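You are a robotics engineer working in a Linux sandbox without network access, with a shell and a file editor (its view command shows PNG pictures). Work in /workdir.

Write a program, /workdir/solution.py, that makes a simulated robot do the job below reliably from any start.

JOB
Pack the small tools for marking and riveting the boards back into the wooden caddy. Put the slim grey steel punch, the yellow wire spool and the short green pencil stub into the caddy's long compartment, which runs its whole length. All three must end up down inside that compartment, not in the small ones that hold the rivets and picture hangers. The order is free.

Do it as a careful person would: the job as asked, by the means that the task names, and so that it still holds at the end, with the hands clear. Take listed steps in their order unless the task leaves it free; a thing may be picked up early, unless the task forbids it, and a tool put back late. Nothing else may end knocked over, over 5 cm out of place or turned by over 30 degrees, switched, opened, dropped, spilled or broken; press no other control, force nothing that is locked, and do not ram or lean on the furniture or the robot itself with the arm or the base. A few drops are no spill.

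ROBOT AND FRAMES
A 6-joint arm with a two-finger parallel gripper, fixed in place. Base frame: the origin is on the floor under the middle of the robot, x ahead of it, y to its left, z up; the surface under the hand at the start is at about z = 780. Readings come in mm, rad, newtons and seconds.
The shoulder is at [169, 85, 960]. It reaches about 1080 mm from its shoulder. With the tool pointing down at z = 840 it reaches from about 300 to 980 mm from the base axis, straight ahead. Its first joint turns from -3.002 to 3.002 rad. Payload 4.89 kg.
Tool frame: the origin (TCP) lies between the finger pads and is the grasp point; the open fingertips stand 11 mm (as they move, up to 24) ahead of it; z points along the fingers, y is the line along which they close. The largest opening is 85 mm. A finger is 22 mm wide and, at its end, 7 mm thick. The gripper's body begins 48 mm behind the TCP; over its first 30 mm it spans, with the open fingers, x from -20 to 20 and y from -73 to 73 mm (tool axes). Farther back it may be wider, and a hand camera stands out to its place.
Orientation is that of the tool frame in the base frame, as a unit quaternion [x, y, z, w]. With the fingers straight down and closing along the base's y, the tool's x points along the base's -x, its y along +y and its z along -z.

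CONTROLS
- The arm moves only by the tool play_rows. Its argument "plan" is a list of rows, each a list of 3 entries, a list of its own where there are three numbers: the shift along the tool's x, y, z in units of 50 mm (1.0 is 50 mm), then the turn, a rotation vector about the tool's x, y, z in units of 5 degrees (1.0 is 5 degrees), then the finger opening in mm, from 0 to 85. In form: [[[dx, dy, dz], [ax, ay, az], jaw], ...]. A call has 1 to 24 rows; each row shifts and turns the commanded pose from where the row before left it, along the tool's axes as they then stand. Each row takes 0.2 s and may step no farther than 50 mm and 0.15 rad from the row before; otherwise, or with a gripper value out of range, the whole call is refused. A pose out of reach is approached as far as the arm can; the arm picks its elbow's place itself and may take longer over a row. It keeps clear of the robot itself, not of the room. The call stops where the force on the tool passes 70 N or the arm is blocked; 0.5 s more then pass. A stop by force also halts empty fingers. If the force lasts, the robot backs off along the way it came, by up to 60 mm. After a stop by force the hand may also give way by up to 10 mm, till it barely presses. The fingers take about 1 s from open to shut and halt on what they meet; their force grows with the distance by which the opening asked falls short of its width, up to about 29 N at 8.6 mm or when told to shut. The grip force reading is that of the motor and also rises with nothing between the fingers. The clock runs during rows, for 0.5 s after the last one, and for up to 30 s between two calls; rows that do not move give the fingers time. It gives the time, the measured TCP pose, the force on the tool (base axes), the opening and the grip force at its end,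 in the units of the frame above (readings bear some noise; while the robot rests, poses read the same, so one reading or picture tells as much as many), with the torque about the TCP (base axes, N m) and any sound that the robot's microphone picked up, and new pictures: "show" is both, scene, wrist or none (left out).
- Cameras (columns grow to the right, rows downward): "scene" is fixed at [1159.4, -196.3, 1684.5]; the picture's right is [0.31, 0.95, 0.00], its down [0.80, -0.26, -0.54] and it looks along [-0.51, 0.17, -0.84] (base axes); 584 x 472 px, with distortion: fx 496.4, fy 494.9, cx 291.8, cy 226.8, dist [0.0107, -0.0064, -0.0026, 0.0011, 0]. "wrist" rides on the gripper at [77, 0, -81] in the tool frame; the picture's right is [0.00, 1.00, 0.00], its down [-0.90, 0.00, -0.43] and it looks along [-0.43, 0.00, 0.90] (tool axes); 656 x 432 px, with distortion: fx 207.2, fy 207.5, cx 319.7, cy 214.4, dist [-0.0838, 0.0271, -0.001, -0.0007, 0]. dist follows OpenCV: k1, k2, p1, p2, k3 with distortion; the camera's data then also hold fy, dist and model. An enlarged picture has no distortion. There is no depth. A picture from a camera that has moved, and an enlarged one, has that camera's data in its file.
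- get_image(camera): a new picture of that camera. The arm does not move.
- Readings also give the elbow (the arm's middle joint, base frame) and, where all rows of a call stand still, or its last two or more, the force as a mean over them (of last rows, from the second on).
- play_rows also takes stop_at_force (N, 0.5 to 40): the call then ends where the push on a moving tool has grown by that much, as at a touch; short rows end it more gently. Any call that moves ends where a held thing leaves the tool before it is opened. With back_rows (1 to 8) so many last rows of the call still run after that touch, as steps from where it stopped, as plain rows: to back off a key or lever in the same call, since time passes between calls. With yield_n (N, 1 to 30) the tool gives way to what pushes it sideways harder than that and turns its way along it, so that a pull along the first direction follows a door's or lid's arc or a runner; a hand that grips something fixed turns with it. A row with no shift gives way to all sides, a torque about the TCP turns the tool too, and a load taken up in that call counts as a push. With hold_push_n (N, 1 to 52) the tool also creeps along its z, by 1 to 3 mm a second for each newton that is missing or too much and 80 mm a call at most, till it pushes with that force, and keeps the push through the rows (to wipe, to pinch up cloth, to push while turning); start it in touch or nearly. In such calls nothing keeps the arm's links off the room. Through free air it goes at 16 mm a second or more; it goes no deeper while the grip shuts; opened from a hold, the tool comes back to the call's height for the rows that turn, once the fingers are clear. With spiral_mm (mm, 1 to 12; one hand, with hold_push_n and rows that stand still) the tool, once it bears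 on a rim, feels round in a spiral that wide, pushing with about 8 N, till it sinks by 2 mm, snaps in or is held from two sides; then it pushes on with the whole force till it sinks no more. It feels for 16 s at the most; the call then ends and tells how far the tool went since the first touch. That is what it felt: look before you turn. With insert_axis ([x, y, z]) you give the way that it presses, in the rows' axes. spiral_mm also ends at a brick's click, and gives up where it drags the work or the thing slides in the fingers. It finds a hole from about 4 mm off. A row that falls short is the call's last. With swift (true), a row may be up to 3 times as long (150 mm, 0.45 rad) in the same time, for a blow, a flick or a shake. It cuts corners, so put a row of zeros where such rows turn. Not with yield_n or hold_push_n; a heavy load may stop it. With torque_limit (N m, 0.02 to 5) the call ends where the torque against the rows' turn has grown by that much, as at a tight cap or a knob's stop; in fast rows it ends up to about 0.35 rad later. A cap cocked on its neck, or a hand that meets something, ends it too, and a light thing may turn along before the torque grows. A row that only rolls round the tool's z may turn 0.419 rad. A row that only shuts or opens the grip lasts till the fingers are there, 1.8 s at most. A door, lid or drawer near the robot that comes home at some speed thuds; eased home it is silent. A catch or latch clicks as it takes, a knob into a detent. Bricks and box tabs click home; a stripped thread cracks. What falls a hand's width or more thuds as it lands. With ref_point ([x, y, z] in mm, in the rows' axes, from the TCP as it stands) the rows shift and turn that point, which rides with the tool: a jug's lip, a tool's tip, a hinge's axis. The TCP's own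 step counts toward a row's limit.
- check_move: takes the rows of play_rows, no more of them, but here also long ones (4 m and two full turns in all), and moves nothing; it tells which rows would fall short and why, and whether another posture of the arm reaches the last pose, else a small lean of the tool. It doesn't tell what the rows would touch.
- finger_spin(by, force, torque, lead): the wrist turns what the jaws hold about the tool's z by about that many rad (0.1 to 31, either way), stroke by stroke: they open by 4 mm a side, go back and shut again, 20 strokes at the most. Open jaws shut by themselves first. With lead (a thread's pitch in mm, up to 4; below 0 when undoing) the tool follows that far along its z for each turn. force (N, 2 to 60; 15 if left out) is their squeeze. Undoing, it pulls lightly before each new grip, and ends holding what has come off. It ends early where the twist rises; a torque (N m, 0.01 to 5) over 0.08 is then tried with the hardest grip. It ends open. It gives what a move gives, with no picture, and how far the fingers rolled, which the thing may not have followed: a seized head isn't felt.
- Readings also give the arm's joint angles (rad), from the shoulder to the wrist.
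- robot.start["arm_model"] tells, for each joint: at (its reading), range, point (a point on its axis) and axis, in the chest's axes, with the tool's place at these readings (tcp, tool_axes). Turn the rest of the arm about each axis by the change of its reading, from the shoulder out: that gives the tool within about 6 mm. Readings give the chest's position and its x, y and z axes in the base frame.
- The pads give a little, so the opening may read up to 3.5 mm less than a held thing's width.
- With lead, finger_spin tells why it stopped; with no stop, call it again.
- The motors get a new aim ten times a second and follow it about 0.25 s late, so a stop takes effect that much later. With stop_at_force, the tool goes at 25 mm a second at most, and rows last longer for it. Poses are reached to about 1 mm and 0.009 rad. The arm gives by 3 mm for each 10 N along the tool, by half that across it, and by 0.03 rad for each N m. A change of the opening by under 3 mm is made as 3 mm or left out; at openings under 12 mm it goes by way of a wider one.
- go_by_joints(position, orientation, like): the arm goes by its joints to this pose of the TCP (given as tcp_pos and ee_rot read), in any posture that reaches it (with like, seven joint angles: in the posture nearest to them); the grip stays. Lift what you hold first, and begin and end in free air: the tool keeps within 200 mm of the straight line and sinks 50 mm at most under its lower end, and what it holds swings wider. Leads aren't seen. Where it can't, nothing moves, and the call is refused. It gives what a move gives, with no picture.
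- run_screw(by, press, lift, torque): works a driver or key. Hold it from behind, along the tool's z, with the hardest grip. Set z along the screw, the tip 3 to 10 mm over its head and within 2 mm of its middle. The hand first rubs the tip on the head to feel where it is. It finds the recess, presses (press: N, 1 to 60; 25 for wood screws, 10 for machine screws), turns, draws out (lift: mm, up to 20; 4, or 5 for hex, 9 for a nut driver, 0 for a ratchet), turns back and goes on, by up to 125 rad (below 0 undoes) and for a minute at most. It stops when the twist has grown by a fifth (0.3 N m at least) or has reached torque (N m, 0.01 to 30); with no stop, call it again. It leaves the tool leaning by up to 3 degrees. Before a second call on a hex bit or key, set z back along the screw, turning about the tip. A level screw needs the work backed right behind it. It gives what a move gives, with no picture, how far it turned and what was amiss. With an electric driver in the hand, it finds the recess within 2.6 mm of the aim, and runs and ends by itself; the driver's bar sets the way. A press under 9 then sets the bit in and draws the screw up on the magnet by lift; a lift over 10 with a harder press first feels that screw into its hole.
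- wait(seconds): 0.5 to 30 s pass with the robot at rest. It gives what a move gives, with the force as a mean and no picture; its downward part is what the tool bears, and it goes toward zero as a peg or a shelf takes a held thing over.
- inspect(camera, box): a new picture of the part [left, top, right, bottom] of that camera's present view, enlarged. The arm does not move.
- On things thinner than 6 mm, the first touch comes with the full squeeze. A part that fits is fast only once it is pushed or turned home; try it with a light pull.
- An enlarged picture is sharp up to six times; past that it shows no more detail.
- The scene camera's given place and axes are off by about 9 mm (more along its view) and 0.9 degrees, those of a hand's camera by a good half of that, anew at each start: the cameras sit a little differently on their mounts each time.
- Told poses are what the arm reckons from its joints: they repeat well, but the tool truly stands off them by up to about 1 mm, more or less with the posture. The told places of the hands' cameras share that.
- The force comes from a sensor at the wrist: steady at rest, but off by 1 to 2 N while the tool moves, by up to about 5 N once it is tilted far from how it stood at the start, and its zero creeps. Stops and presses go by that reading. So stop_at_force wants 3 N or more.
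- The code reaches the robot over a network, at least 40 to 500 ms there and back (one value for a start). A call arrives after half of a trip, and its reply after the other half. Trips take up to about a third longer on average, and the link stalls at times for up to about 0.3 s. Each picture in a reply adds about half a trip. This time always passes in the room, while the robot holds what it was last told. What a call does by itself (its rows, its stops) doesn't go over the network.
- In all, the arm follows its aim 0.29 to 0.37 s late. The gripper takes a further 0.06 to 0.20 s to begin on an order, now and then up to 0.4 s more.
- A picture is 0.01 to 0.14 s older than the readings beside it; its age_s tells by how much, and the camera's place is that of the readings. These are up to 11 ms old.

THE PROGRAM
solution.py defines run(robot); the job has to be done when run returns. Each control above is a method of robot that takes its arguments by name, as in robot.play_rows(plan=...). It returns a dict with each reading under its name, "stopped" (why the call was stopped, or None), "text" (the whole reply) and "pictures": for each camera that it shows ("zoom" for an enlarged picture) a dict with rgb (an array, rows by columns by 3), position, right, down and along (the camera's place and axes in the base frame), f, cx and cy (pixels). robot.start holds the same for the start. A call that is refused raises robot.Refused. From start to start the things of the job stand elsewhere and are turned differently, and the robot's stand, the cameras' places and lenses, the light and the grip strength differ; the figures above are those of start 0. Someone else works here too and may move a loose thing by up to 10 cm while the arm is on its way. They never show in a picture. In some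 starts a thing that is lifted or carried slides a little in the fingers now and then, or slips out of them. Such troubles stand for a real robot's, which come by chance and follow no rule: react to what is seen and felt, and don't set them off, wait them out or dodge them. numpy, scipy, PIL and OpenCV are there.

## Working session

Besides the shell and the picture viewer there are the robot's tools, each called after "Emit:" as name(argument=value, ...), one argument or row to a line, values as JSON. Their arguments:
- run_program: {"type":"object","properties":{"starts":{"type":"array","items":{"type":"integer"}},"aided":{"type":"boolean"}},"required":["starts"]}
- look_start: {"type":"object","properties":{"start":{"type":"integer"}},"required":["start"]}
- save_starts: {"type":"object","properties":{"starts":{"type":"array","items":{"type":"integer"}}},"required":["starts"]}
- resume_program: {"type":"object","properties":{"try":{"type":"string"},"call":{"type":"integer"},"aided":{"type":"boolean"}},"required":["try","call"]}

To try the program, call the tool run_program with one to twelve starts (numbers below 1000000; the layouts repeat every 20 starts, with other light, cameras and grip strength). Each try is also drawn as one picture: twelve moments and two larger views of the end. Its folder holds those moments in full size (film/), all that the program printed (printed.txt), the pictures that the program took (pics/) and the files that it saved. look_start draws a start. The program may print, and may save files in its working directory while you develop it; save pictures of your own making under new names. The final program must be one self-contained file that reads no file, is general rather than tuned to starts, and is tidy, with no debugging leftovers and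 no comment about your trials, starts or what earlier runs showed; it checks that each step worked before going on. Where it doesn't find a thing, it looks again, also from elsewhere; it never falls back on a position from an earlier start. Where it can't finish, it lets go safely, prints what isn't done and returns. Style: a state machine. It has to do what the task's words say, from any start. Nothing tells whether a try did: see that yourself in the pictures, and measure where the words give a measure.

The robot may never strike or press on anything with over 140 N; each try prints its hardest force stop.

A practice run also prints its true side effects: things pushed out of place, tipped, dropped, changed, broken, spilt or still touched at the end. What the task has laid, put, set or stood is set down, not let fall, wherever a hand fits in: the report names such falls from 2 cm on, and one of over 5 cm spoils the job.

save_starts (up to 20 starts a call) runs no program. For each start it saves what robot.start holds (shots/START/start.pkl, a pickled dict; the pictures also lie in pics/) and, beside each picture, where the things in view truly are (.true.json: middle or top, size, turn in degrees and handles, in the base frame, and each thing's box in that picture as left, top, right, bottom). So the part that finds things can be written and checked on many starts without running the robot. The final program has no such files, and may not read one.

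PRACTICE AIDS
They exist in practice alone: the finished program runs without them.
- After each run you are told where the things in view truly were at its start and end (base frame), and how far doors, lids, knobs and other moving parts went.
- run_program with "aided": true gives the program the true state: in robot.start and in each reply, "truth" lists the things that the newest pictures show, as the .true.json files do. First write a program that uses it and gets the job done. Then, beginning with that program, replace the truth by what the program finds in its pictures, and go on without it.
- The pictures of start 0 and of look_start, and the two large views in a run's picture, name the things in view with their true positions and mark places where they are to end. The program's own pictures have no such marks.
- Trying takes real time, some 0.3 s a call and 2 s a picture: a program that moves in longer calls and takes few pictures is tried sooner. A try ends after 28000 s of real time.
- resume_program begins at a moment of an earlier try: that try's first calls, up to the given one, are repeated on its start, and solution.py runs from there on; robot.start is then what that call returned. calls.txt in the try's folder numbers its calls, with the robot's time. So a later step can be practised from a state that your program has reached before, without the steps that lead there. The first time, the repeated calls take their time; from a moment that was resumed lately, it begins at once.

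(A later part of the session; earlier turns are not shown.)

View /tmp/m.png

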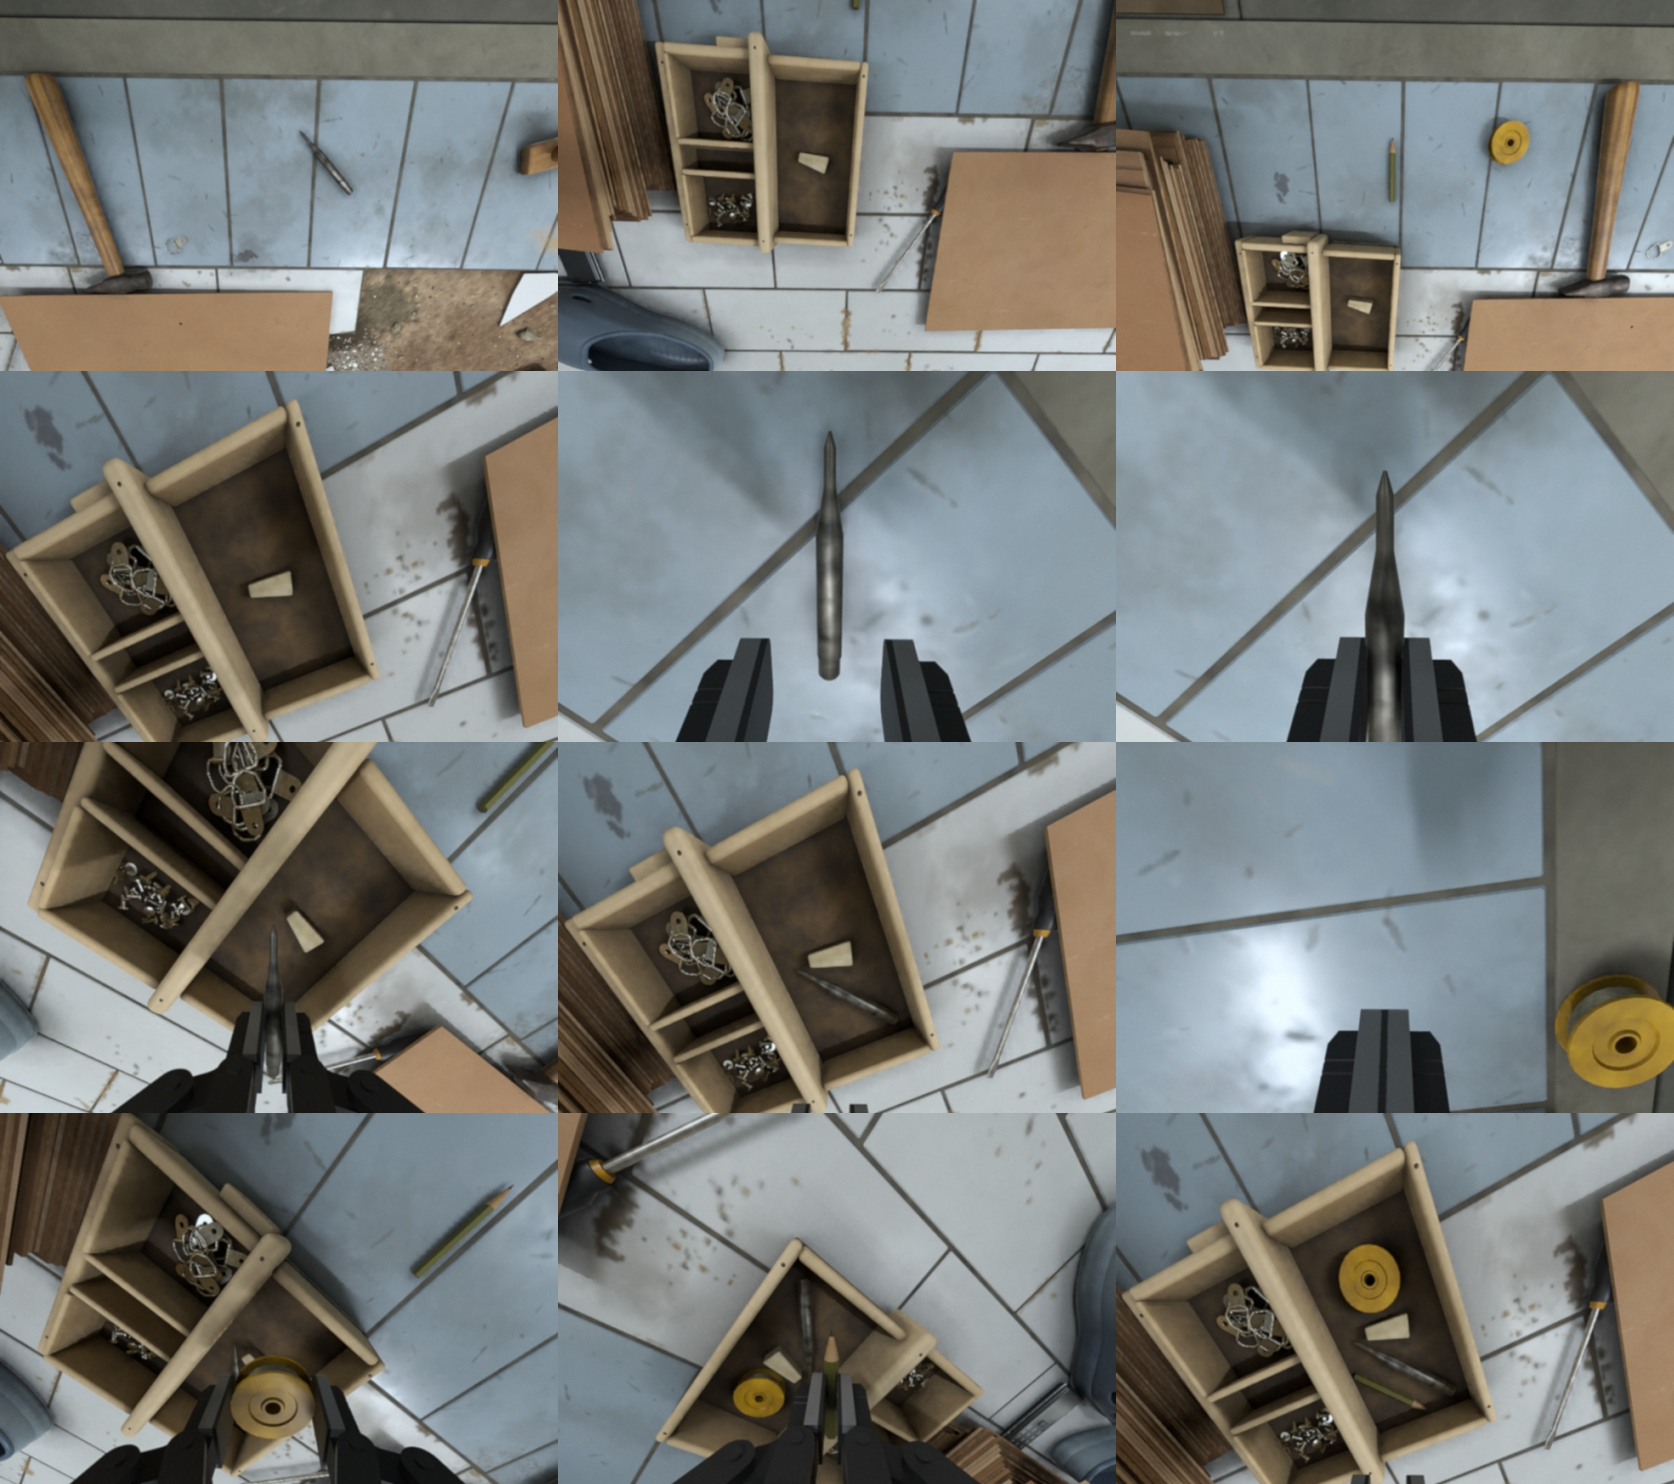

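Emit:
run_program(
  starts=[101,102,103,104,105,106,107,108,109],
  aided=true,
)

```text
start 101: the program ran to its end; ended at 172 s after 109 calls; force stops 0; side effects: none; picture: runs/007_start101/film.png
truly, at the start (base frame, mm): nail punch middle [549.0, 330.0, 785.0], turned 38.0 degrees; caddy tool compartment top [849.0, -266.0, 787.0], turned -66.0 degrees; wire spool middle [652.0, -47.0, 788.0], turned 178.0 degrees; pencil stub middle [581.0, -150.0, 783.0], turned -90.0 degrees; picture hanger middle [663.0, 207.0, 781.0], turned -150.0 degrees; hammer middle [613.0, 105.0, 792.0], turned -171.0 degrees
truly, at the end (base frame, mm): nail punch middle [819.0, -281.0, 792.0], turned -112.0 degrees; caddy tool compartment top [849.0, -266.0, 787.0], turned -66.0 degrees; wire spool middle [882.0, -253.0, 795.0], turned -15.0 degrees; pencil stub middle [803.0, -283.0, 791.0], turned -9.0 degrees; wood offcut middle [851.0, -264.0, 793.0], turned -78.0 degrees; wooden caddy middle [830.0, -223.0, 812.0], turned -66.0 degrees; picture hanger middle [850.0, -186.0, 794.0], turned 162.0 degrees; picture hanger middle [854.0, -180.0, 796.0], turned -106.0 degrees; picture hanger ring middle [854.0, -172.0, 801.0], turned to 29.6 degrees (shut 0.0, open 100.0); picture hanger middle [875.0, -180.0, 790.0], turned -138.0 degrees; picture hanger ring middle [848.0, -181.0, 794.0], turned to -7.6 degrees (shut 0.0, open 100.0); picture hanger middle [857.0, -185.0, 788.0], turned -86.0 degrees; picture hanger middle [854.0, -172.0, 796.0], turned 166.0 degrees; picture hanger middle [856.0, -172.0, 793.0], turned 156.0 degrees; picture hanger ring middle [841.0, -186.0, 788.0], turned to 10.3 degrees (shut 0.0, open 100.0); picture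 hanger ring middle [864.0, -169.0, 793.0], turned to 0.9 degrees (shut 0.0, open 100.0)
truly, parts that move: picture hanger ring turns from 0 (shut) to 100 (open) degrees: -2.9 at the start, -2.9 to 10.4 on the way, 10.3 at the end; phone wake key slides from 0 (shut) to 1 (open) mm: -0 at the start, -0 to -0 on the way, -0 at the end; picture hanger ring turns from 0 (shut) to 100 (open) degrees: 29.5 at the start, 29.5 to 29.6 on the way, 29.6 at the end; picture hanger ring turns from 0 (shut) to 100 (open) degrees: 26.7 at the start, 26.7 to 26.7 on the way, 26.7 at the end; picture hanger ring turns from 0 (shut) to 100 (open) degrees: 26.6 at the start, 26.6 to 26.6 on the way, 26.6 at the end; picture hanger ring turns from 0 (shut) to 100 (open) degrees: 5.9 at the start, 5.9 to 5.9 on the way, 5.9 at the end; picture hanger ring turns from 0 (shut) to 100 (open) degrees: -7.6 at the start, -7.6 to -7.6 on the way, -7.6 at the end; picture hanger ring turns from 0 (shut) to 100 (open) degrees: 10.4 at the start, 10.3 to 10.4 on the way, 10.3 at the end
punch grip z 805.1 False w 9.2 9.2 36.1 None ([-7.4, -0.1, 20.7], 4)
  hover None 9.2 ([-7.2, 0.3, 20.2], 3) err [-1.2 -0.6  0.9]
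  place False [0.8 0.6 0.4] fall 2.4
  rest [  1.5   -33.525   5.4  ] 6 -78.0
MOVED wire spool [652. -47. 788.] [597. -53. 788.]
spool grip z 814.1 True w 0.0 0.0 29.1 None ([3.3, 5.5, 71.9], 0)
spool grip z 803.8 False w 40.0 40.0 35.8 None ([-0.4, -0.7, 15.7], 0)
  hover None 40.0 ([-1.1, -0.3, 15.3], 7) err [0.2 0.8 0.6]
  place False [-0.2 -1.4  0.5] fall 7.8
  rest [ 1.549 35.453  8.4  ] 0 -78.0
pencil grip z 805.4 False w 0.0 0.0 27.8 None ([0.7, -3.3, 76.8], 90)
pencil grip z 805.1 False w 0.0 0.0 28.7 stopped in row 4: the held thing left the tool; the commanded pose is now the measured one ([0.4, -1.1, 63.8], 90)
pencil grip z 804.2 False w 6.0 6.0 34.1 None ([-0.8, -1.2, 17.5], 89)
  hover None 6.0 ([-1.6, -0.3, 16.8], 90) err [ 0.1 -0.5  0.2]
  place False [ 0.  -0.4  0.8] fall 8.9
  rest [ -3.184 -48.963   4.4  ] 90 -78.0

start 102: the program ran to its end; ended at 148 s after 88 calls; force stops 0; side effects: none; picture: runs/007_start102/film.png
truly, at the start (base frame, mm): nail punch middle [627.0, 483.0, 785.0], turned 84.0 degrees; caddy tool compartment top [899.0, -216.0, 787.0], turned -66.0 degrees; wire spool middle [685.0, -30.0, 788.0], turned 3.0 degrees; pencil stub middle [631.0, -100.0, 783.0], turned -90.0 degrees; picture hanger middle [713.0, 257.0, 781.0], turned -150.0 degrees; hammer middle [663.0, 155.0, 792.0], turned -171.0 degrees
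truly, at the end (base frame, mm): nail punch middle [887.0, -240.0, 792.0], turned 5.0 degrees; caddy tool compartment top [899.0, -216.0, 787.0], turned -65.0 degrees; wire spool middle [933.0, -205.0, 795.0], turned 164.0 degrees; pencil stub middle [865.0, -216.0, 791.0], turned -50.0 degrees; wooden caddy middle [880.0, -173.0, 812.0], turned -65.0 degrees; wood offcut middle [899.0, -213.0, 793.0], turned -78.0 degrees; split rivet middle [815.0, -166.0, 794.0], turned -153.0 degrees; split rivet middle [833.0, -165.0, 790.0], turned 146.0 degrees; split rivet middle [826.0, -164.0, 792.0], turned 130.0 degrees; split rivet middle [829.0, -161.0, 790.0], turned 157.0 degrees; split rivet middle [814.0, -166.0, 790.0], turned -174.0 degrees; split rivet middle [822.0, -148.0, 794.0], turned 147.0 degrees; split rivet middle [821.0, -161.0, 790.0], turned 126.0 degrees; split rivet middle [806.0, -162.0, 791.0], turned -70.0 degrees; picture hanger middle [900.0, -136.0, 794.0], turned 161.0 degrees; split rivet middle [808.0, -165.0, 790.0], turned -87.0 degrees
truly, parts that move: picture hanger ring turns from 0 (shut) to 100 (open) degrees: -2.9 at the start, -2.9 to 29.5 on the way, 29.5 at the end; picture hanger ring turns from 0 (shut) to 100 (open) degrees: 29.5 at the start, 29.4 to 29.6 on the way, 29.4 at the end; picture hanger ring turns from 0 (shut) to 100 (open) degrees: 26.7 at the start, 26.7 to 26.7 on the way, 26.7 at the end; picture hanger ring turns from 0 (shut) to 100 (open) degrees: 10.4 at the start, 10.3 to 10.4 on the way, 10.3 at the end; picture hanger ring turns from 0 (shut) to 100 (open) degrees: -7.6 at the start, -7.6 to -7.5 on the way, -7.5 at the end; picture hanger ring turns from 0 (shut) to 100 (open) degrees: 5.9 at the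 start, 5.9 to 5.9 on the way, 5.9 at the end; picture hanger ring turns from 0 (shut) to 100 (open) degrees: 0.9 at the start, 0.9 to 1 on the way, 1 at the end; picture hanger ring turns from 0 (shut) to 100 (open) degrees: 26.6 at the start, 26.6 to 26.8 on the way, 26.8 at the end
punch grip z 805.2 False w 9.1 9.1 41.7 None ([-7.2, 1.0, 20.7], 9)
  hover None 9.1 ([-6.6, 0.7, 20.7], 14) err [ 1.9 -0.1  1. ]
  place False [0.8 0.1 1.4] fall 0.9
  rest [ 17.052 -20.736   5.4  ] 6 -78.0
MOVED wire spool [685. -30. 788.] [734. -65. 788.]
spool grip z 814.6 True w 0.0 0.0 30.7 stopped in row 3: the held thing left the tool; the commanded pose is now the measured one ([6.5, -11.4, 64.6], 0)
spool grip z 803.9 False w 40.8 40.8 41.4 None ([0.4, 0.6, 15.7], 0)
  hover None 40.8 ([2.2, -0.6, 15.7], 1) err [ 0.2 -0.2  0.1]
  place False [0.4 0.9 1.6] fall 10.2
  rest [ 3.784 35.553  8.4  ] 0 -78.0
pencil grip z 804.9 False w 6.7 6.5 41.4 None ([-0.3, 1.2, 19.8], 90)
  hover None 6.5 ([1.1, -0.6, 20.0], 89) err [-0.3  0.6 -0.4]
  place False [ 0.6 -0.7 -0.8] fall 7.6
  rest [-14.382 -30.804   4.4  ] 90 -78.0

start 103: the program ran to its end; ended at 160 s after 87 calls; force stops 0; side effects: none; picture: runs/007_start103/film.png
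truly, at the start (base frame, mm): nail punch middle [728.0, 485.0, 785.0], turned 62.0 degrees; caddy tool compartment top [899.0, -216.0, 787.0], turned -66.0 degrees; wire spool middle [605.0, 10.0, 788.0], turned -159.0 degrees; pencil stub middle [631.0, -100.0, 783.0], turned -90.0 degrees
truly, at the end (base frame, mm): nail punch middle [869.0, -231.0, 792.0], turned -112.0 degrees; caddy tool compartment top [899.0, -216.0, 787.0], turned -66.0 degrees; wire spool middle [934.0, -201.0, 795.0], turned 112.0 degrees; pencil stub middle [851.0, -230.0, 791.0], turned 164.0 degrees; wood offcut middle [901.0, -214.0, 793.0], turned -78.0 degrees; wooden caddy middle [880.0, -173.0, 812.0], turned -66.0 degrees; picture hanger middle [900.0, -136.0, 794.0], turned 162.0 degrees; picture hanger middle [904.0, -130.0, 796.0], turned -106.0 degrees; picture hanger ring middle [904.0, -122.0, 801.0], turned to 29.3 degrees (shut 0.0, open 100.0); picture hanger ring middle [898.0, -131.0, 793.0], turned to -7.5 degrees (shut 0.0, open 100.0); picture hanger middle [904.0, -122.0, 796.0], turned 166.0 degrees; picture hanger middle [907.0, -135.0, 788.0], turned -86.0 degrees; picture hanger ring middle [891.0, -136.0, 788.0], turned to 10.3 degrees (shut 0.0, open 100.0); picture hanger middle [925.0, -130.0, 790.0], turned -138.0 degrees; picture hanger middle [906.0, -122.0, 793.0], turned 156.0 degrees; picture hanger ring middle [889.0, -124.0, 794.0], turned to 6.1 degrees (shut 0.0, open 100.0)
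truly, parts that move: picture hanger ring turns from 0 (shut) to 100 (open) degrees: -2.9 at the start, -2.9 to 29.5 on the way, 10.4 at the end; picture hanger ring turns from 0 (shut) to 100 (open) degrees: 29.5 at the start, 29.3 to 29.5 on the way, 29.3 at the end; picture hanger ring turns from 0 (shut) to 100 (open) degrees: 26.7 at the start, 26.7 to 26.7 on the way, 26.7 at the end; picture hanger ring turns from 0 (shut) to 100 (open) degrees: 10.4 at the start, 10.3 to 10.4 on the way, 10.3 at the end; phone wake key slides from 0 (shut) to 1 (open) mm: -0 at the start, -0 to -0 on the way, -0 at the end; picture hanger ring turns from 0 (shut) to 100 (open) degrees: -7.6 at the start, -7.6 to -7.5 on the way, -7.5 at the end; picture hanger ring turns from 0 (shut) to 100 (open) degrees: 5.9 at the start, 5.9 to 5.9 on the way, 5.9 at the end; picture hanger ring turns from 0 (shut) to 100 (open) degrees: 6 at the start, 6 to 6.1 on the way, 6.1 at the end
punch grip z 804.5 False w 9.2 9.2 22.3 None ([-7.2, 0.2, 20.4], 6)
  hover None 9.2 ([-7.8, -0.3, 19.8], 2) err [ 3.   1.4 -0.7]
  place False [ 0.5 -0.1 -0.4] fall 1.2
  rest [  1.5   -33.525   5.4  ] 6 -78.0
spool grip z 804.1 False w 0.0 0.0 18.6 None ([94.9, 24.5, 71.6], 0)
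spool grip z 803.4 False w 40.5 40.5 22.4 None ([0.3, -0.7, 15.3], 0)
  hover None 40.0 ([-0.3, -0.5, 23.2], 7) err [ 0.1 -0.6 -0.5]
  place True [0.1 0.5 4.7] fall 9.6
  rest [ 1.215 38.055  8.4  ] 0 -78.0
pencil grip z 805.1 False w 7.1 7.1 22.8 None ([0.0, 0.3, 22.1], 90)
  hover None 6.0 ([-0.9, -0.4, 23.9], 90) err [-0.6 -0.2  0.3]
  place False [-0.4 -0.4 -0.3] fall 9.0
  rest [ -6.74 -49.57   4.4 ] 90 -78.0

start 104: the program ran to its end; ended at 160 s after 99 calls; force stops 0; side effects: none; picture: runs/007_start104/film.png
truly, at the start (base frame, mm): nail punch middle [561.0, 335.0, 785.0], turned -90.0 degrees; caddy tool compartment top [849.0, -266.0, 787.0], turned -66.0 degrees; wire spool middle [599.0, -4.0, 788.0], turned -112.0 degrees; pencil stub middle [581.0, -150.0, 783.0], turned -90.0 degrees; hammer middle [613.0, 105.0, 792.0], turned -171.0 degrees; screwdriver middle [819.0, -60.0, 789.0], turned -31.0 degrees
truly, at the end (base frame, mm): nail punch middle [822.0, -276.0, 792.0], turned 64.0 degrees; caddy tool compartment top [849.0, -266.0, 787.0], turned -65.0 degrees; wire spool middle [881.0, -250.0, 795.0], turned 53.0 degrees; pencil stub middle [811.0, -275.0, 791.0], turned 153.0 degrees; wood offcut middle [850.0, -264.0, 793.0], turned -76.0 degrees; wooden caddy middle [830.0, -223.0, 812.0], turned -65.0 degrees; picture hanger middle [850.0, -186.0, 794.0], turned 161.0 degrees; picture hanger middle [854.0, -180.0, 796.0], turned -106.0 degrees; picture hanger ring middle [854.0, -172.0, 801.0], turned to 29.5 degrees (shut 0.0, open 100.0); picture hanger middle [875.0, -180.0, 790.0], turned -138.0 degrees; picture hanger ring middle [848.0, -181.0, 794.0], turned to -7.5 degrees (shut 0.0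, open 100.0); picture hanger middle [857.0, -185.0, 788.0], turned -86.0 degrees; picture hanger middle [854.0, -172.0, 796.0], turned 166.0 degrees; picture hanger middle [856.0, -172.0, 793.0], turned 156.0 degrees; picture hanger ring middle [841.0, -186.0, 788.0], turned to 10.3 degrees (shut 0.0, open 100.0); picture hanger ring middle [864.0, -169.0, 793.0], turned to 1.0 degrees (shut 0.0, open 100.0)
truly, parts that move: picture hanger ring turns from 0 (shut) to 100 (open) degrees: -2.9 at the start, -2.9 to -2.9 on the way, -2.9 at the end; phone wake key slides from 0 (shut) to 1 (open) mm: -0 at the start, -0 to -0 on the way, -0 at the end; picture hanger ring turns from 0 (shut) to 100 (open) degrees: 29.5 at the start, 29.5 to 29.6 on the way, 29.5 at the end; picture hanger ring turns from 0 (shut) to 100 (open) degrees: 26.7 at the start, 26.7 to 26.7 on the way, 26.7 at the end; picture hanger ring turns from 0 (shut) to 100 (open) degrees: 26.6 at the start, 26.6 to 26.6 on the way, 26.6 at the end; picture hanger ring turns from 0 (shut) to 100 (open) degrees: 5.9 at the start, 5.9 to 5.9 on the way, 5.9 at the end; picture hanger ring turns from 0 (shut) to 100 (open) degrees: -7.6 at the start, -7.6 to -7.5 on the way, -7.5 at the end; picture hanger ring turns from 0 (shut) to 100 (open) degrees: 10.4 at the start, 10.3 to 10.4 on the way, 10.3 at the end
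punch grip z 804.2 False w 9.3 9.3 39.5 None ([6.6, -0.3, 20.2], 6)
  hover None 9.3 ([7.0, -0.1, 19.6], 6) err [-3.1 -2.1  1. ]
  place False [-0.3  0.6  0.9] fall 0.0
  rest [ -1.849 -28.748   5.4  ] 6 -78.0
spool grip z 804.6 False w 40.3 40.3 38.3 None ([-0.1, -0.1, 16.5], 0)
  hover None 40.3 ([-0.4, -0.1, 16.0], 6) err [ 0.  -0.9 -0.7]
  place False [-0.5  0.8 -0.9] fall 7.3
  rest [-1.6  35.76  8.4 ] 0 -76.0
pencil grip z 804.8 False w 0.0 0.0 31.4 None ([-1.3, -2.5, 76.6], 90)
pencil grip z 805.6 False w 0.0 0.0 32.4 stopped in row 4: the held thing left the tool; the commanded pose is now the measured one ([1.0, -0.2, 63.7], 90)
pencil grip z 804.6 False w 6.4 6.4 38.7 None ([-0.4, 0.0, 20.2], 90)
  hover None 6.4 ([-0.6, 0.4, 19.4], 89) err [ 0.  -0.3 -0.3]
  place False [ 0.3 -0.2 -0.4] fall 10.3
  rest [ -7.24  -38.395   4.4  ] 90 -76.0

start 105: the program ran to its end; ended at 169 s after 98 calls; force stops 0; side effects: none; picture: runs/007_start105/film.png
truly, at the start (base frame, mm): nail punch middle [646.0, 413.0, 785.0], turned -6.0 degrees; caddy tool compartment top [849.0, -266.0, 787.0], turned -66.0 degrees; wire spool middle [651.0, -30.0, 788.0], turned 55.0 degrees; pencil stub middle [581.0, -150.0, 783.0], turned -90.0 degrees; wooden caddy middle [830.0, -223.0, 812.0], turned -66.0 degrees; picture hanger middle [835.0, -172.0, 792.0], turned -125.0 degrees; picture hanger ring middle [854.0, -173.0, 801.0], turned to 29.5 degrees (shut 0.0, open 100.0); picture hanger middle [850.0, -186.0, 795.0], turned 162.0 degrees; picture hanger middle [854.0, -180.0, 797.0], turned -106.0 degrees; wood offcut middle [851.0, -264.0, 793.0], turned -78.0 degrees; picture hanger ring middle [856.0, -157.0, 800.0], turned to 26.7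 degrees (shut 0.0, open 100.0); screwdriver middle [819.0, -60.0, 789.0], turned -31.0 degrees; picture hanger middle [850.0, -147.0, 793.0], turned 147.0 degrees; picture hanger middle [857.0, -185.0, 788.0], turned -86.0 degrees; punched board middle [690.0, -587.0, 894.0], turned -96.0 degrees; punched board middle [689.0, -590.0, 897.0], turned -97.0 degrees
truly, at the end (base frame, mm): nail punch middle [839.0, -289.0, 792.0], turned 6.0 degrees; caddy tool compartment top [849.0, -266.0, 787.0], turned -66.0 degrees; wire spool middle [884.0, -251.0, 795.0], turned -144.0 degrees; pencil stub middle [820.0, -265.0, 791.0], turned 130.0 degrees; wood offcut middle [851.0, -264.0, 793.0], turned -78.0 degrees; wooden caddy middle [830.0, -223.0, 812.0], turned -66.0 degrees; picture hanger middle [850.0, -186.0, 794.0], turned 162.0 degrees; picture hanger middle [854.0, -180.0, 796.0], turned -106.0 degrees; picture hanger ring middle [854.0, -172.0, 801.0], turned to 29.4 degrees (shut 0.0, open 100.0); picture hanger middle [875.0, -180.0, 790.0], turned -138.0 degrees; picture hanger ring middle [848.0, -182.0, 794.0], turned to -7.5 degrees (shut 0.0, open 100.0); picture hanger middle [857.0, -185.0, 788.0], turned -86.0 degrees; picture hanger middle [854.0, -172.0, 796.0], turned 166.0 degrees; picture hanger middle [856.0, -173.0, 793.0], turned 156.0 degrees; picture hanger ring middle [841.0, -186.0, 788.0], turned to 10.3 degrees (shut 0.0, open 100.0); picture hanger ring middle [864.0, -169.0, 793.0], turned to 1.0 degrees (shut 0.0, open 100.0)
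truly, parts that move: picture hanger ring turns from 0 (shut) to 100 (open) degrees: 29.5 at the start, 29.4 to 29.5 on the way, 29.4 at the end; picture hanger ring turns from 0 (shut) to 100 (open) degrees: 26.7 at the start, 26.7 to 26.7 on the way, 26.7 at the end; picture hanger ring turns from 0 (shut) to 100 (open) degrees: -2.9 at the start, -2.9 to 26.7 on the way, 10.3 at the end; picture hanger ring turns from 0 (shut) to 100 (open) degrees: 26.6 at the start, 26.6 to 26.6 on the way, 26.6 at the end; picture hanger ring turns from 0 (shut) to 100 (open) degrees: 5.9 at the start, 5.9 to 5.9 on the way, 5.9 at the end; picture hanger ring turns from 0 (shut) to 100 (open) degrees: -7.6 at the start, -7.6 to -7.5 on the way, -7.5 at the end; picture hanger ring turns from 0 (shut) to 100 (open) degrees: -2.9 at the start, -2.9 to -2.9 on the way, -2.9 at the end; phone wake key slides from 0 (shut) to 1 (open) mm: -0 at the start, -0 to -0 on the way, -0 at the end
punch grip z 804.6 False w 9.1 9.1 21.1 None ([-7.5, 0.0, 20.0], 4)
  hover None 9.1 ([-6.7, -0.3, 20.5], 2) err [ 2.1  0.4 -2.3]
  place True [ 0.6  0.7 -0.4] fall 1.2
  rest [ 16.952 -18.501   5.4  ] 6 -78.0
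spool grip z 804.2 False w 40.8 40.8 20.6 None ([-0.2, -0.6, 15.8], 0)
  hover None 40.8 ([0.7, 0.1, 16.9], 7) err [-0.5 -0.9  0.2]
  place False [ 0.2  0.6 -0.2] fall 7.3
  rest [ 0.535 38.095  8.4  ] 0 -78.0
pencil grip z 805.2 False w 3.6 0.0 17.3 stopped in row 3: the held thing left the tool; the commanded pose is now the measured one ([-1.7, -1.1, 60.4], 90)
pencil grip z 804.8 False w 7.2 0.0 17.3 stopped in row 4: the held thing left the tool; the commanded pose is now the measured one ([-1.2, 31.5, 75.8], 90)
pencil grip z 804.3 False w 6.5 6.5 19.8 None ([0.9, -0.4, 19.5], 90)
  hover None 6.5 ([0.3, 0.4, 19.3], 90) err [-0.  -0.2  0.1]
  place False [ 0.1  0.2 -0.5] fall 10.0
  rest [-12.717 -26.099   4.4  ] 90 -78.0

start 106: the program ran to its end; ended at 142 s after 87 calls; force stops 0; side effects: none; picture: runs/007_start106/film.png
truly, at the start (base frame, mm): nail punch middle [588.0, 342.0, 785.0], turned 17.0 degrees; caddy tool compartment top [849.0, -216.0, 787.0], turned -66.0 degrees; wire spool middle [632.0, -22.0, 788.0], turned -52.0 degrees; pencil stub middle [581.0, -100.0, 783.0], turned -90.0 degrees; picture hanger middle [663.0, 257.0, 781.0], turned -150.0 degrees; hammer middle [613.0, 155.0, 792.0], turned -171.0 degrees
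truly, at the end (base frame, mm): nail punch middle [822.0, -232.0, 792.0], turned -110.0 degrees; caddy tool compartment top [849.0, -216.0, 787.0], turned -66.0 degrees; wire spool middle [883.0, -199.0, 795.0], turned 111.0 degrees; pencil stub middle [806.0, -230.0, 791.0], turned 167.0 degrees; wood offcut middle [851.0, -214.0, 793.0], turned -78.0 degrees; wooden caddy middle [830.0, -173.0, 812.0], turned -66.0 degrees; picture hanger middle [850.0, -136.0, 794.0], turned 162.0 degrees; picture hanger middle [854.0, -130.0, 796.0], turned -106.0 degrees; picture hanger ring middle [854.0, -123.0, 801.0], turned to 29.3 degrees (shut 0.0, open 100.0); picture hanger middle [875.0, -130.0, 790.0], turned -138.0 degrees; picture hanger ring middle [848.0, -132.0, 794.0], turned to -7.5 degrees (shut 0.0, open 100.0); picture hanger middle [857.0, -135.0, 788.0], turned -86.0 degrees; picture hanger middle [854.0, -122.0, 796.0], turned 166.0 degrees; picture hanger middle [856.0, -122.0, 793.0], turned 156.0 degrees; picture hanger ring middle [841.0, -136.0, 788.0], turned to 10.3 degrees (shut 0.0, open 100.0); picture hanger ring middle [864.0, -119.0, 793.0], turned to 1.0 degrees (shut 0.0, open 100.0)
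truly, parts that move: picture hanger ring turns from 0 (shut) to 100 (open) degrees: -2.9 at the start, -2.9 to 10.4 on the way, 10.4 at the end; phone wake key slides from 0 (shut) to 1 (open) mm: -0 at the start, -0 to -0 on the way, -0 at the end; picture hanger ring turns from 0 (shut) to 100 (open) degrees: 29.5 at the start, 29.3 to 29.5 on the way, 29.3 at the end; picture hanger ring turns from 0 (shut) to 100 (open) degrees: 26.7 at the start, 26.7 to 26.7 on the way, 26.7 at the end; picture hanger ring turns from 0 (shut) to 100 (open) degrees: -7.6 at the start, -7.6 to -7.5 on the way, -7.5 at the end; picture hanger ring turns from 0 (shut) to 100 (open) degrees: 5.9 at the start, 5.9 to 5.9 on the way, 5.9 at the end; picture hanger ring turns from 0 (shut) to 100 (open) degrees: 26.6 at the start, 26.6 to 26.6 on the way, 26.6 at the end; picture hanger ring turns from 0 (shut) to 100 (open) degrees: 10.4 at the start, 10.3 to 10.4 on the way, 10.3 at the end
punch grip z 804.7 False w 9.2 9.2 25.5 None ([-7.0, 0.3, 20.2], 10)
  hover None 9.2 ([-7.3, 0.5, 19.6], 5) err [-1.9 -0.5  2.1]
  place False [-1.  -0.1  0.1] fall 0.8
  rest [  1.5   -33.525   5.4  ] 6 -78.0
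spool grip z 804.1 False w 40.8 40.8 26.1 None ([0.5, -0.0, 15.8], 0)
  hover None 40.8 ([0.2, 0.1, 15.8], 7) err [0.5 0.6 0.1]
  place False [-0.4  0.7  0. ] fall 7.4
  rest [-1.7   37.995  8.4  ] 0 -78.0
pencil grip z 804.6 False w 0.0 0.0 21.1 stopped in row 3: the held thing left the tool; the commanded pose is now the measured one ([-2.4, -2.1, 55.4], 90)
pencil grip z 804.9 False w 7.2 7.2 26.2 None ([0.0, 0.3, 21.2], 90)
  hover None 7.2 ([0.9, 0.3, 21.5], 90) err [ 0.7  0.9 -1.1]
  place False [ 0.9  0.9 -0.1] fall 8.3
  rest [ -4.705 -45.      4.4  ] 90 -78.0

start 107: the program ran to its end; ended at 175 s after 88 calls; force stops 1, the hardest at 111 N; side effects: none; picture: runs/007_start107/film.png
truly, at the start (base frame, mm): nail punch middle [572.0, 528.0, 785.0], turned 7.0 degrees; caddy tool compartment top [849.0, -216.0, 787.0], turned -66.0 degrees; wire spool middle [526.0, 12.0, 788.0], turned 139.0 degrees; pencil stub middle [581.0, -100.0, 783.0], turned -90.0 degrees; picture hanger middle [663.0, 257.0, 781.0], turned -150.0 degrees; rubber stamp middle [560.0, 690.0, 819.0], turned -75.0 degrees
truly, at the end (base frame, mm): nail punch middle [837.0, -240.0, 792.0], turned 6.0 degrees; caddy tool compartment top [849.0, -216.0, 787.0], turned -66.0 degrees; wire spool middle [883.0, -201.0, 795.0], turned -59.0 degrees; pencil stub middle [814.0, -216.0, 791.0], turned -51.0 degrees; wood offcut middle [850.0, -214.0, 793.0], turned -75.0 degrees; wooden caddy middle [830.0, -173.0, 812.0], turned -66.0 degrees; picture hanger middle [850.0, -136.0, 794.0], turned 161.0 degrees; picture hanger middle [854.0, -130.0, 796.0], turned -106.0 degrees; picture hanger ring middle [854.0, -123.0, 801.0], turned to 29.6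 degrees (shut 0.0, open 100.0); picture hanger middle [875.0, -130.0, 790.0], turned -138.0 degrees; picture hanger ring middle [848.0, -132.0, 794.0], turned to -7.6 degrees (shut 0.0, open 100.0); picture hanger middle [857.0, -135.0, 788.0], turned -86.0 degrees; picture hanger middle [854.0, -122.0, 796.0], turned 166.0 degrees; picture hanger middle [856.0, -123.0, 793.0], turned 156.0 degrees; picture hanger ring middle [841.0, -136.0, 788.0], turned to 10.3 degrees (shut 0.0, open 100.0); picture hanger ring middle [864.0, -119.0, 793.0], turned to 0.9 degrees (shut 0.0, open 100.0)
truly, parts that move: picture hanger ring turns from 0 (shut) to 100 (open) degrees: -2.9 at the start, -2.9 to -2.9 on the way, -2.9 at the end; picture hanger ring turns from 0 (shut) to 100 (open) degrees: 29.5 at the start, 29.5 to 29.6 on the way, 29.6 at the end; picture hanger ring turns from 0 (shut) to 100 (open) degrees: 26.7 at the start, 26.5 to 26.7 on the way, 26.5 at the end; picture hanger ring turns from 0 (shut) to 100 (open) degrees: 5.9 at the start, 5.9 to 5.9 on the way, 5.9 at the end; picture hanger ring turns from 0 (shut) to 100 (open) degrees: -7.6 at the start, -7.6 to -7.6 on the way, -7.6 at the end; picture hanger ring turns from 0 (shut) to 100 (open) degrees: 26.6 at the start, 26.6 to 26.6 on the way, 26.6 at the end; picture hanger ring turns from 0 (shut) to 100 (open) degrees: -2.9 at the start, -2.9 to -2.9 on the way, -2.9 at the end; picture hanger ring turns from 0 (shut) to 100 (open) degrees: 10.4 at the start, 10.3 to 10.4 on the way, 10.3 at the end
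punch grip z 805.7 False w 9.3 9.3 36.7 None ([-7.2, 0.0, 21.0], 5)
  hover None 9.3 ([-8.0, 0.4, 21.0], 3) err [ 1.  -0.   2.3]
  place False [-0.5 -0.2 -0. ] fall 0.5
  rest [ 17.052 -20.736   5.4  ] 6 -78.0
MOVED wire spool [526.  12. 788.] [518. -41. 788.]
spool grip z 803.7 False w 40.3 40.3 35.5 None ([0.2, 0.0, 16.2], 0)
  hover None 40.3 ([0.2, 0.2, 16.6], 7) err [0.6 0.8 1.9]
  place False [-0.9  0.5 -0.5] fall 8.0
  rest [ 0.128 37.181  8.4  ] 0 -75.0
pencil grip z 805.0 False w 0.0 0.0 28.4 None ([0.8, 3.6, 75.8], 90)
pencil grip z 804.9 False w 6.5 6.5 36.0 None ([-1.2, -0.2, 21.4], 90)
  hover None 6.5 ([-0.8, -0.3, 21.1], 89) err [-0.2 -1.2 -0.2]
  place False [-0.7 -0.5 -0.7] fall 7.6
  rest [-14.245 -31.99    4.4  ] 90 -75.0

start 108: the program ran to its end; ended at 136 s after 88 calls; force stops 1, the hardest at 70 N; side effects: none; picture: runs/007_start108/film.png
truly, at the start (base frame, mm): nail punch middle [592.0, 282.0, 785.0], turned -58.0 degrees; caddy tool compartment top [849.0, -216.0, 787.0], turned -66.0 degrees; wire spool middle [579.0, -54.0, 788.0], turned -68.0 degrees; pencil stub middle [581.0, -100.0, 783.0], turned -90.0 degrees; picture hanger middle [663.0, 257.0, 781.0], turned -150.0 degrees; hammer middle [613.0, 155.0, 792.0], turned -171.0 degrees
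truly, at the end (base frame, mm): nail punch middle [838.0, -239.0, 792.0], turned 6.0 degrees; caddy tool compartment top [849.0, -216.0, 787.0], turned -66.0 degrees; wire spool middle [882.0, -200.0, 795.0], turned 97.0 degrees; pencil stub middle [589.0, -107.0, 783.0], turned 180.0 degrees; screwdriver middle [819.0, -10.0, 789.0], turned -31.0 degrees; wooden caddy middle [830.0, -173.0, 812.0], turned -66.0 degrees; picture hanger middle [835.0, -122.0, 792.0], turned -125.0 degrees; picture hanger middle [850.0, -97.0, 793.0], turned 147.0 degrees; picture hanger middle [850.0, -136.0, 794.0], turned 162.0 degrees; picture hanger ring middle [854.0, -123.0, 801.0], turned to 29.3 degrees (shut 0.0, open 100.0); picture hanger middle [854.0, -122.0, 796.0], turned 166.0 degrees; picture hanger ring middle [856.0, -107.0, 800.0], turned to 27.0 degrees (shut 0.0, open 100.0); picture hanger middle [869.0, -110.0, 797.0], turned -90.0 degrees; wood offcut middle [851.0, -214.0, 793.0], turned -78.0 degrees; hammer middle [613.0, 155.0, 792.0], turned -171.0 degrees; picture hanger middle [663.0, 257.0, 781.0], turned -150.0 degrees
truly, parts that move: picture hanger ring turns from 0 (shut) to 100 (open) degrees: -2.9 at the start, -2.9 to 29.5 on the way, 29.3 at the end; picture hanger ring turns from 0 (shut) to 100 (open) degrees: 29.5 at the start, 29.3 to 29.5 on the way, 29.3 at the end; picture hanger ring turns from 0 (shut) to 100 (open) degrees: 26.7 at the start, 26.7 to 27 on the way, 27 at the end; picture hanger ring turns from 0 (shut) to 100 (open) degrees: -7.6 at the start, -7.6 to -7.5 on the way, -7.5 at the end; picture hanger ring turns from 0 (shut) to 100 (open) degrees: 5.9 at the start, 5.9 to 5.9 on the way, 5.9 at the end; picture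 hanger ring turns from 0 (shut) to 100 (open) degrees: 26.6 at the start, 26.6 to 26.6 on the way, 26.6 at the end; picture hanger ring turns from 0 (shut) to 100 (open) degrees: -2.9 at the start, -2.9 to -2.9 on the way, -2.9 at the end; picture hanger ring turns from 0 (shut) to 100 (open) degrees: 10.4 at the start, 10.3 to 10.4 on the way, 10.3 at the end
punch grip z 804.1 False w 9.3 9.3 36.8 None ([-7.2, -0.3, 19.4], 11)
  hover None 9.3 ([-7.4, 0.3, 18.6], 5) err [-1.1 -1.   0.9]
  place False [ 0.9  0.6 -0.1] fall 1.6
  rest [ 16.545 -19.415   5.4  ] 6 -78.0
spool grip z 803.4 False w 40.5 40.5 35.5 None ([0.1, 0.2, 16.1], 0)
  hover None 40.5 ([-0.1, -0.4, 16.0], 7) err [-0.1 -0.7 -0.8]
  place False [0.1 0.5 0.4] fall 8.5
  rest [-1.193 36.674  8.4  ] 0 -78.0
pencil grip z 805.1 False w 0.0 0.0 28.9 None ([0.5, -7.3, 76.8], 90)
pencil grip z 810.4 True w 0.0 0.0 29.7 None ([0.4, 4.6, 77.0], 90)
pencil grip z 810.1 True w 0.0 0.0 29.3 None ([-1.1, 3.5, 77.2], 90)

start 109: the program ran to its end; ended at 141 s after 77 calls; force stops 0; side effects: none; picture: runs/007_start109/film.png
truly, at the start (base frame, mm): nail punch middle [630.0, 339.0, 785.0], turned -176.0 degrees; caddy tool compartment top [899.0, -216.0, 787.0], turned -66.0 degrees; wire spool middle [615.0, -44.0, 788.0], turned 58.0 degrees; pencil stub middle [631.0, -100.0, 783.0], turned -90.0 degrees; hammer middle [663.0, 155.0, 792.0], turned -171.0 degrees; picture hanger middle [713.0, 257.0, 781.0], turned -150.0 degrees; screwdriver middle [869.0, -10.0, 789.0], turned -31.0 degrees
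truly, at the end (base frame, mm): nail punch middle [872.0, -227.0, 792.0], turned 64.0 degrees; caddy tool compartment top [899.0, -216.0, 787.0], turned -66.0 degrees; wire spool middle [936.0, -212.0, 795.0], turned -41.0 degrees; pencil stub middle [854.0, -222.0, 791.0], turned 154.0 degrees; wood offcut middle [901.0, -214.0, 793.0], turned -78.0 degrees; wooden caddy middle [880.0, -173.0, 812.0], turned -66.0 degrees; picture hanger middle [900.0, -136.0, 794.0], turned 161.0 degrees; picture hanger middle [904.0, -130.0, 796.0], turned -106.0 degrees; picture hanger ring middle [904.0, -123.0, 801.0], turned to 29.6 degrees (shut 0.0, open 100.0); picture hanger ring middle [898.0, -132.0, 794.0], turned to -7.6 degrees (shut 0.0, open 100.0); picture hanger middle [904.0, -122.0, 796.0], turned 166.0 degrees; picture hanger middle [907.0, -135.0, 788.0], turned -86.0 degrees; picture hanger ring middle [891.0, -136.0, 788.0], turned to 10.3 degrees (shut 0.0, open 100.0); picture hanger middle [925.0, -130.0, 790.0], turned -138.0 degrees; picture hanger middle [906.0, -123.0, 793.0], turned 156.0 degrees; picture hanger ring middle [889.0, -125.0, 794.0], turned to 5.9 degrees (shut 0.0, open 100.0)
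truly, parts that move: picture hanger ring turns from 0 (shut) to 100 (open) degrees: -2.9 at the start, -2.9 to 29.5 on the way, -2.9 at the end; picture hanger ring turns from 0 (shut) to 100 (open) degrees: 29.5 at the start, 29.5 to 29.6 on the way, 29.6 at the end; picture hanger ring turns from 0 (shut) to 100 (open) degrees: 26.7 at the start, 26.5 to 26.7 on the way, 26.5 at the end; picture hanger ring turns from 0 (shut) to 100 (open) degrees: 10.4 at the start, 10.3 to 10.4 on the way, 10.3 at the end; phone wake key slides from 0 (shut) to 1 (open) mm: -0 at the start, -0 to -0 on the way, -0 at the end; picture hanger ring turns from 0 (shut) to 100 (open) degrees: -7.6 at the start, -7.6 to -7.6 on the way, -7.6 at the end; picture hanger ring turns from 0 (shut) to 100 (open) degrees: 5.9 at the start, 5.9 to 5.9 on the way, 5.9 at the end; picture hanger ring turns from 0 (shut) to 100 (open) degrees: 0.9 at the start, 0.9 to 0.9 on the way, 0.9 at the end
punch grip z 805.5 False w 9.4 9.4 27.8 None ([6.7, -0.5, 20.8], 6)
  hover None 9.4 ([5.7, 0.2, 20.6], 4) err [-0.5  0.2  0. ]
  place False [-0.2  0.1  0.1] fall 0.0
  rest [ -0.935 -29.155   5.4  ] 6 -78.0
MOVED wire spool [615. -44. 788.] [561. -32. 788.]
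spool grip z 803.2 False w 41.0 41.0 18.5 None ([-0.4, -0.4, 15.9], 0)
  hover None 40.6 ([-0.4, -0.8, 15.4], 4) err [ 0.5 -0.5  2.7]
  place False [-0.2 -1.  -0.6] fall 10.9
  rest [11.403 35.446  8.4  ] 0 -78.0
pencil grip z 805.1 False w 6.2 6.2 26.8 None ([-0.2, -0.1, 22.5], 90)
  hover None 6.2 ([-1.1, 0.3, 21.5], 90) err [0.3 0.5 0.7]
  place False [ 0.5 -0.4  0.5] fall 10.0
  rest [-12.831 -43.572   4.4  ] 90 -78.0
```

```bash
cd /workdir && grep -n -i -B2 -A1 "force on the tool pass\|70 N\|blocked" runs/007_start107/calls.txt runs/007_start108/calls.txt | cut -c1-260; head -c 600 runs/007_start107/calls.txt; python3 - <<'EOF'
import pickle
for s in (107,108):
    L=pickle.load(open(f'runs/007_start{s}/log.pkl','rb'))
    for l in L[13:]:
        if 'spool' in l['tag'] or 'pencil' in l['tag']:
            T={t['name']:t for t in l['truth']}
            print(s,l['tag'],l['reading']['t'],l['reading']['tcp_pos'],[(T[n]['centre'],T[n]['yaw']) for n in('wire spool','pencil stub') if n in T])
EOF
```

```text
1 2.7 s play_rows
2 3.0 s inspect
3 5.4 s play_rows
4 5.8 s inspect
5 9.5 s play_rows
6 9.9 s inspect
7 12.4 s play_rows
8 12.8 s inspect
9 16.6 s play_rows
10 16.9 s inspect
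11 20.7 s play_rows
12 21.0 s inspect
13 24.8 s play_rows
14 25.1 s inspect
15 28.3 s play_rows
16 28.6 s inspect
17 30.6 s play_rows
18 36.4 s play_rows
19 36.7 s inspect
20 38.5 s play_rows
21 44.1 s play_rows
22 44.5 s inspect
23 46.5 s play_rows
24 46.8 s inspect
25 48.8 s play_rows
26 50.4 s play_rows
27 52.6 s play_rows
28 54.4 s play_rows
29 54.7 s inspect
30 57.4 s play_rows
31 63.0 s play_rows
32 63.4 s inspect
3107 far_spool 82.9 [525.7, 11.8, 929.6] [([526.0, 12.0, 788.0], 139.0), ([581.0, -100.0, 783.0], -90.0)]
107 near_spool 85.2 [526.0, 12.2, 854.3] [([518.0, -41.0, 788.0], 141.0), ([581.0, -100.0, 783.0], -90.0)]
107 held_spool 95.5 [517.1, -40.8, 860.2] [([517.0, -41.0, 844.0], 141.0), ([581.0, -100.0, 783.0], -90.0)]
107 hover_spool 106.5 [884.4, -201.0, 884.5] [([883.0, -200.0, 868.0], -56.0), ([581.0, -100.0, 783.0], -90.0)]
107 far_pencil 126.4 [580.7, -99.7, 929.4] [([883.0, -201.0, 795.0], -59.0), ([581.0, -100.0, 783.0], -90.0)]
107 near_pencil 128.7 [580.9, -100.4, 854.6] [([883.0, -201.0, 795.0], -59.0), ([581.0, -100.0, 783.0], -90.0)]
107 held_pencil 136.3 [580.7, -101.4, 859.8] [([883.0, -201.0, 795.0], -59.0), ([580.0, -98.0, 784.0], 91.0)]
107 far_pencil 140.2 [580.5, -97.5, 930.0] [([883.0, -201.0, 795.0], -59.0), ([580.0, -98.0, 784.0], 91.0)]
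107 near_pencil 142.6 [579.2, -98.3, 855.5] [([883.0, -201.0, 795.0], -59.0), ([580.0, -98.0, 784.0], 91.0)]
107 held_pencil 150.6 [579.8, -97.8, 860.4] [([883.0, -201.0, 795.0], -59.0), ([581.0, -98.0, 839.0], 91.0)]
107 hover_pencil 159.4 [818.8, -221.0, 882.4] [([883.0, -201.0, 795.0], -59.0), ([815.0, -217.0, 862.0], -52.0)]
108 far_spool 68.5 [579.3, -53.7, 928.1] [([579.0, -54.0, 788.0], -68.0), ([581.0, -100.0, 783.0], -90.0)]
108 near_spool 70.2 [578.4, -53.6, 854.9] [([579.0, -54.0, 788.0], -68.0), ([581.0, -100.0, 783.0], -90.0)]
108 held_spool 76.7 [579.3, -53.8, 860.1] [([579.0, -54.0, 844.0], -68.0), ([581.0, -100.0, 783.0], -90.0)]
108 hover_spool 86.5 [883.9, -202.2, 881.8] [([882.0, -201.0, 866.0], 95.0), ([581.0, -100.0, 783.0], -90.0)]
108 far_pencil 103.5 [580.9, -101.0, 928.7] [([882.0, -200.0, 795.0], 97.0), ([581.0, -100.0, 783.0], -90.0)]
108 near_pencil 105.2 [581.1, -99.7, 855.1] [([882.0, -200.0, 795.0], 97.0), ([581.0, -100.0, 783.0], -90.0)]
108 held_pencil 111.3 [581.7, -99.7, 859.8] [([882.0, -200.0, 795.0], 97.0), ([581.0, -107.0, 783.0], 180.0)]
108 far_pencil 116.7 [581.4, -106.8, 930.0] [([882.0, -200.0, 795.0], 97.0), ([581.0, -107.0, 783.0], 180.0)]
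108 near_pencil 118.4 [580.7, -107.4, 855.0] [([882.0, -200.0, 795.0], 97.0), ([581.0, -107.0, 783.0], 180.0)]
108 held_pencil 124.5 [580.4, -107.2, 860.0] [([882.0, -200.0, 795.0], 97.0), ([585.0, -107.0, 783.0], 180.0)]
108 far_pencil 127.6 [585.3, -107.5, 930.0] [([882.0, -200.0, 795.0], 97.0), ([585.0, -107.0, 783.0], 180.0)]
108 near_pencil 129.3 [585.3, -106.2, 854.9] [([882.0, -200.0, 795.0], 97.0), ([585.0, -107.0, 783.0], 180.0)]
108 held_pencil 135.5 [585.1, -106.1, 860.2] [([882.0, -200.0, 795.0], 97.0), ([589.0, -107.0, 783.0], 180.0)]
```

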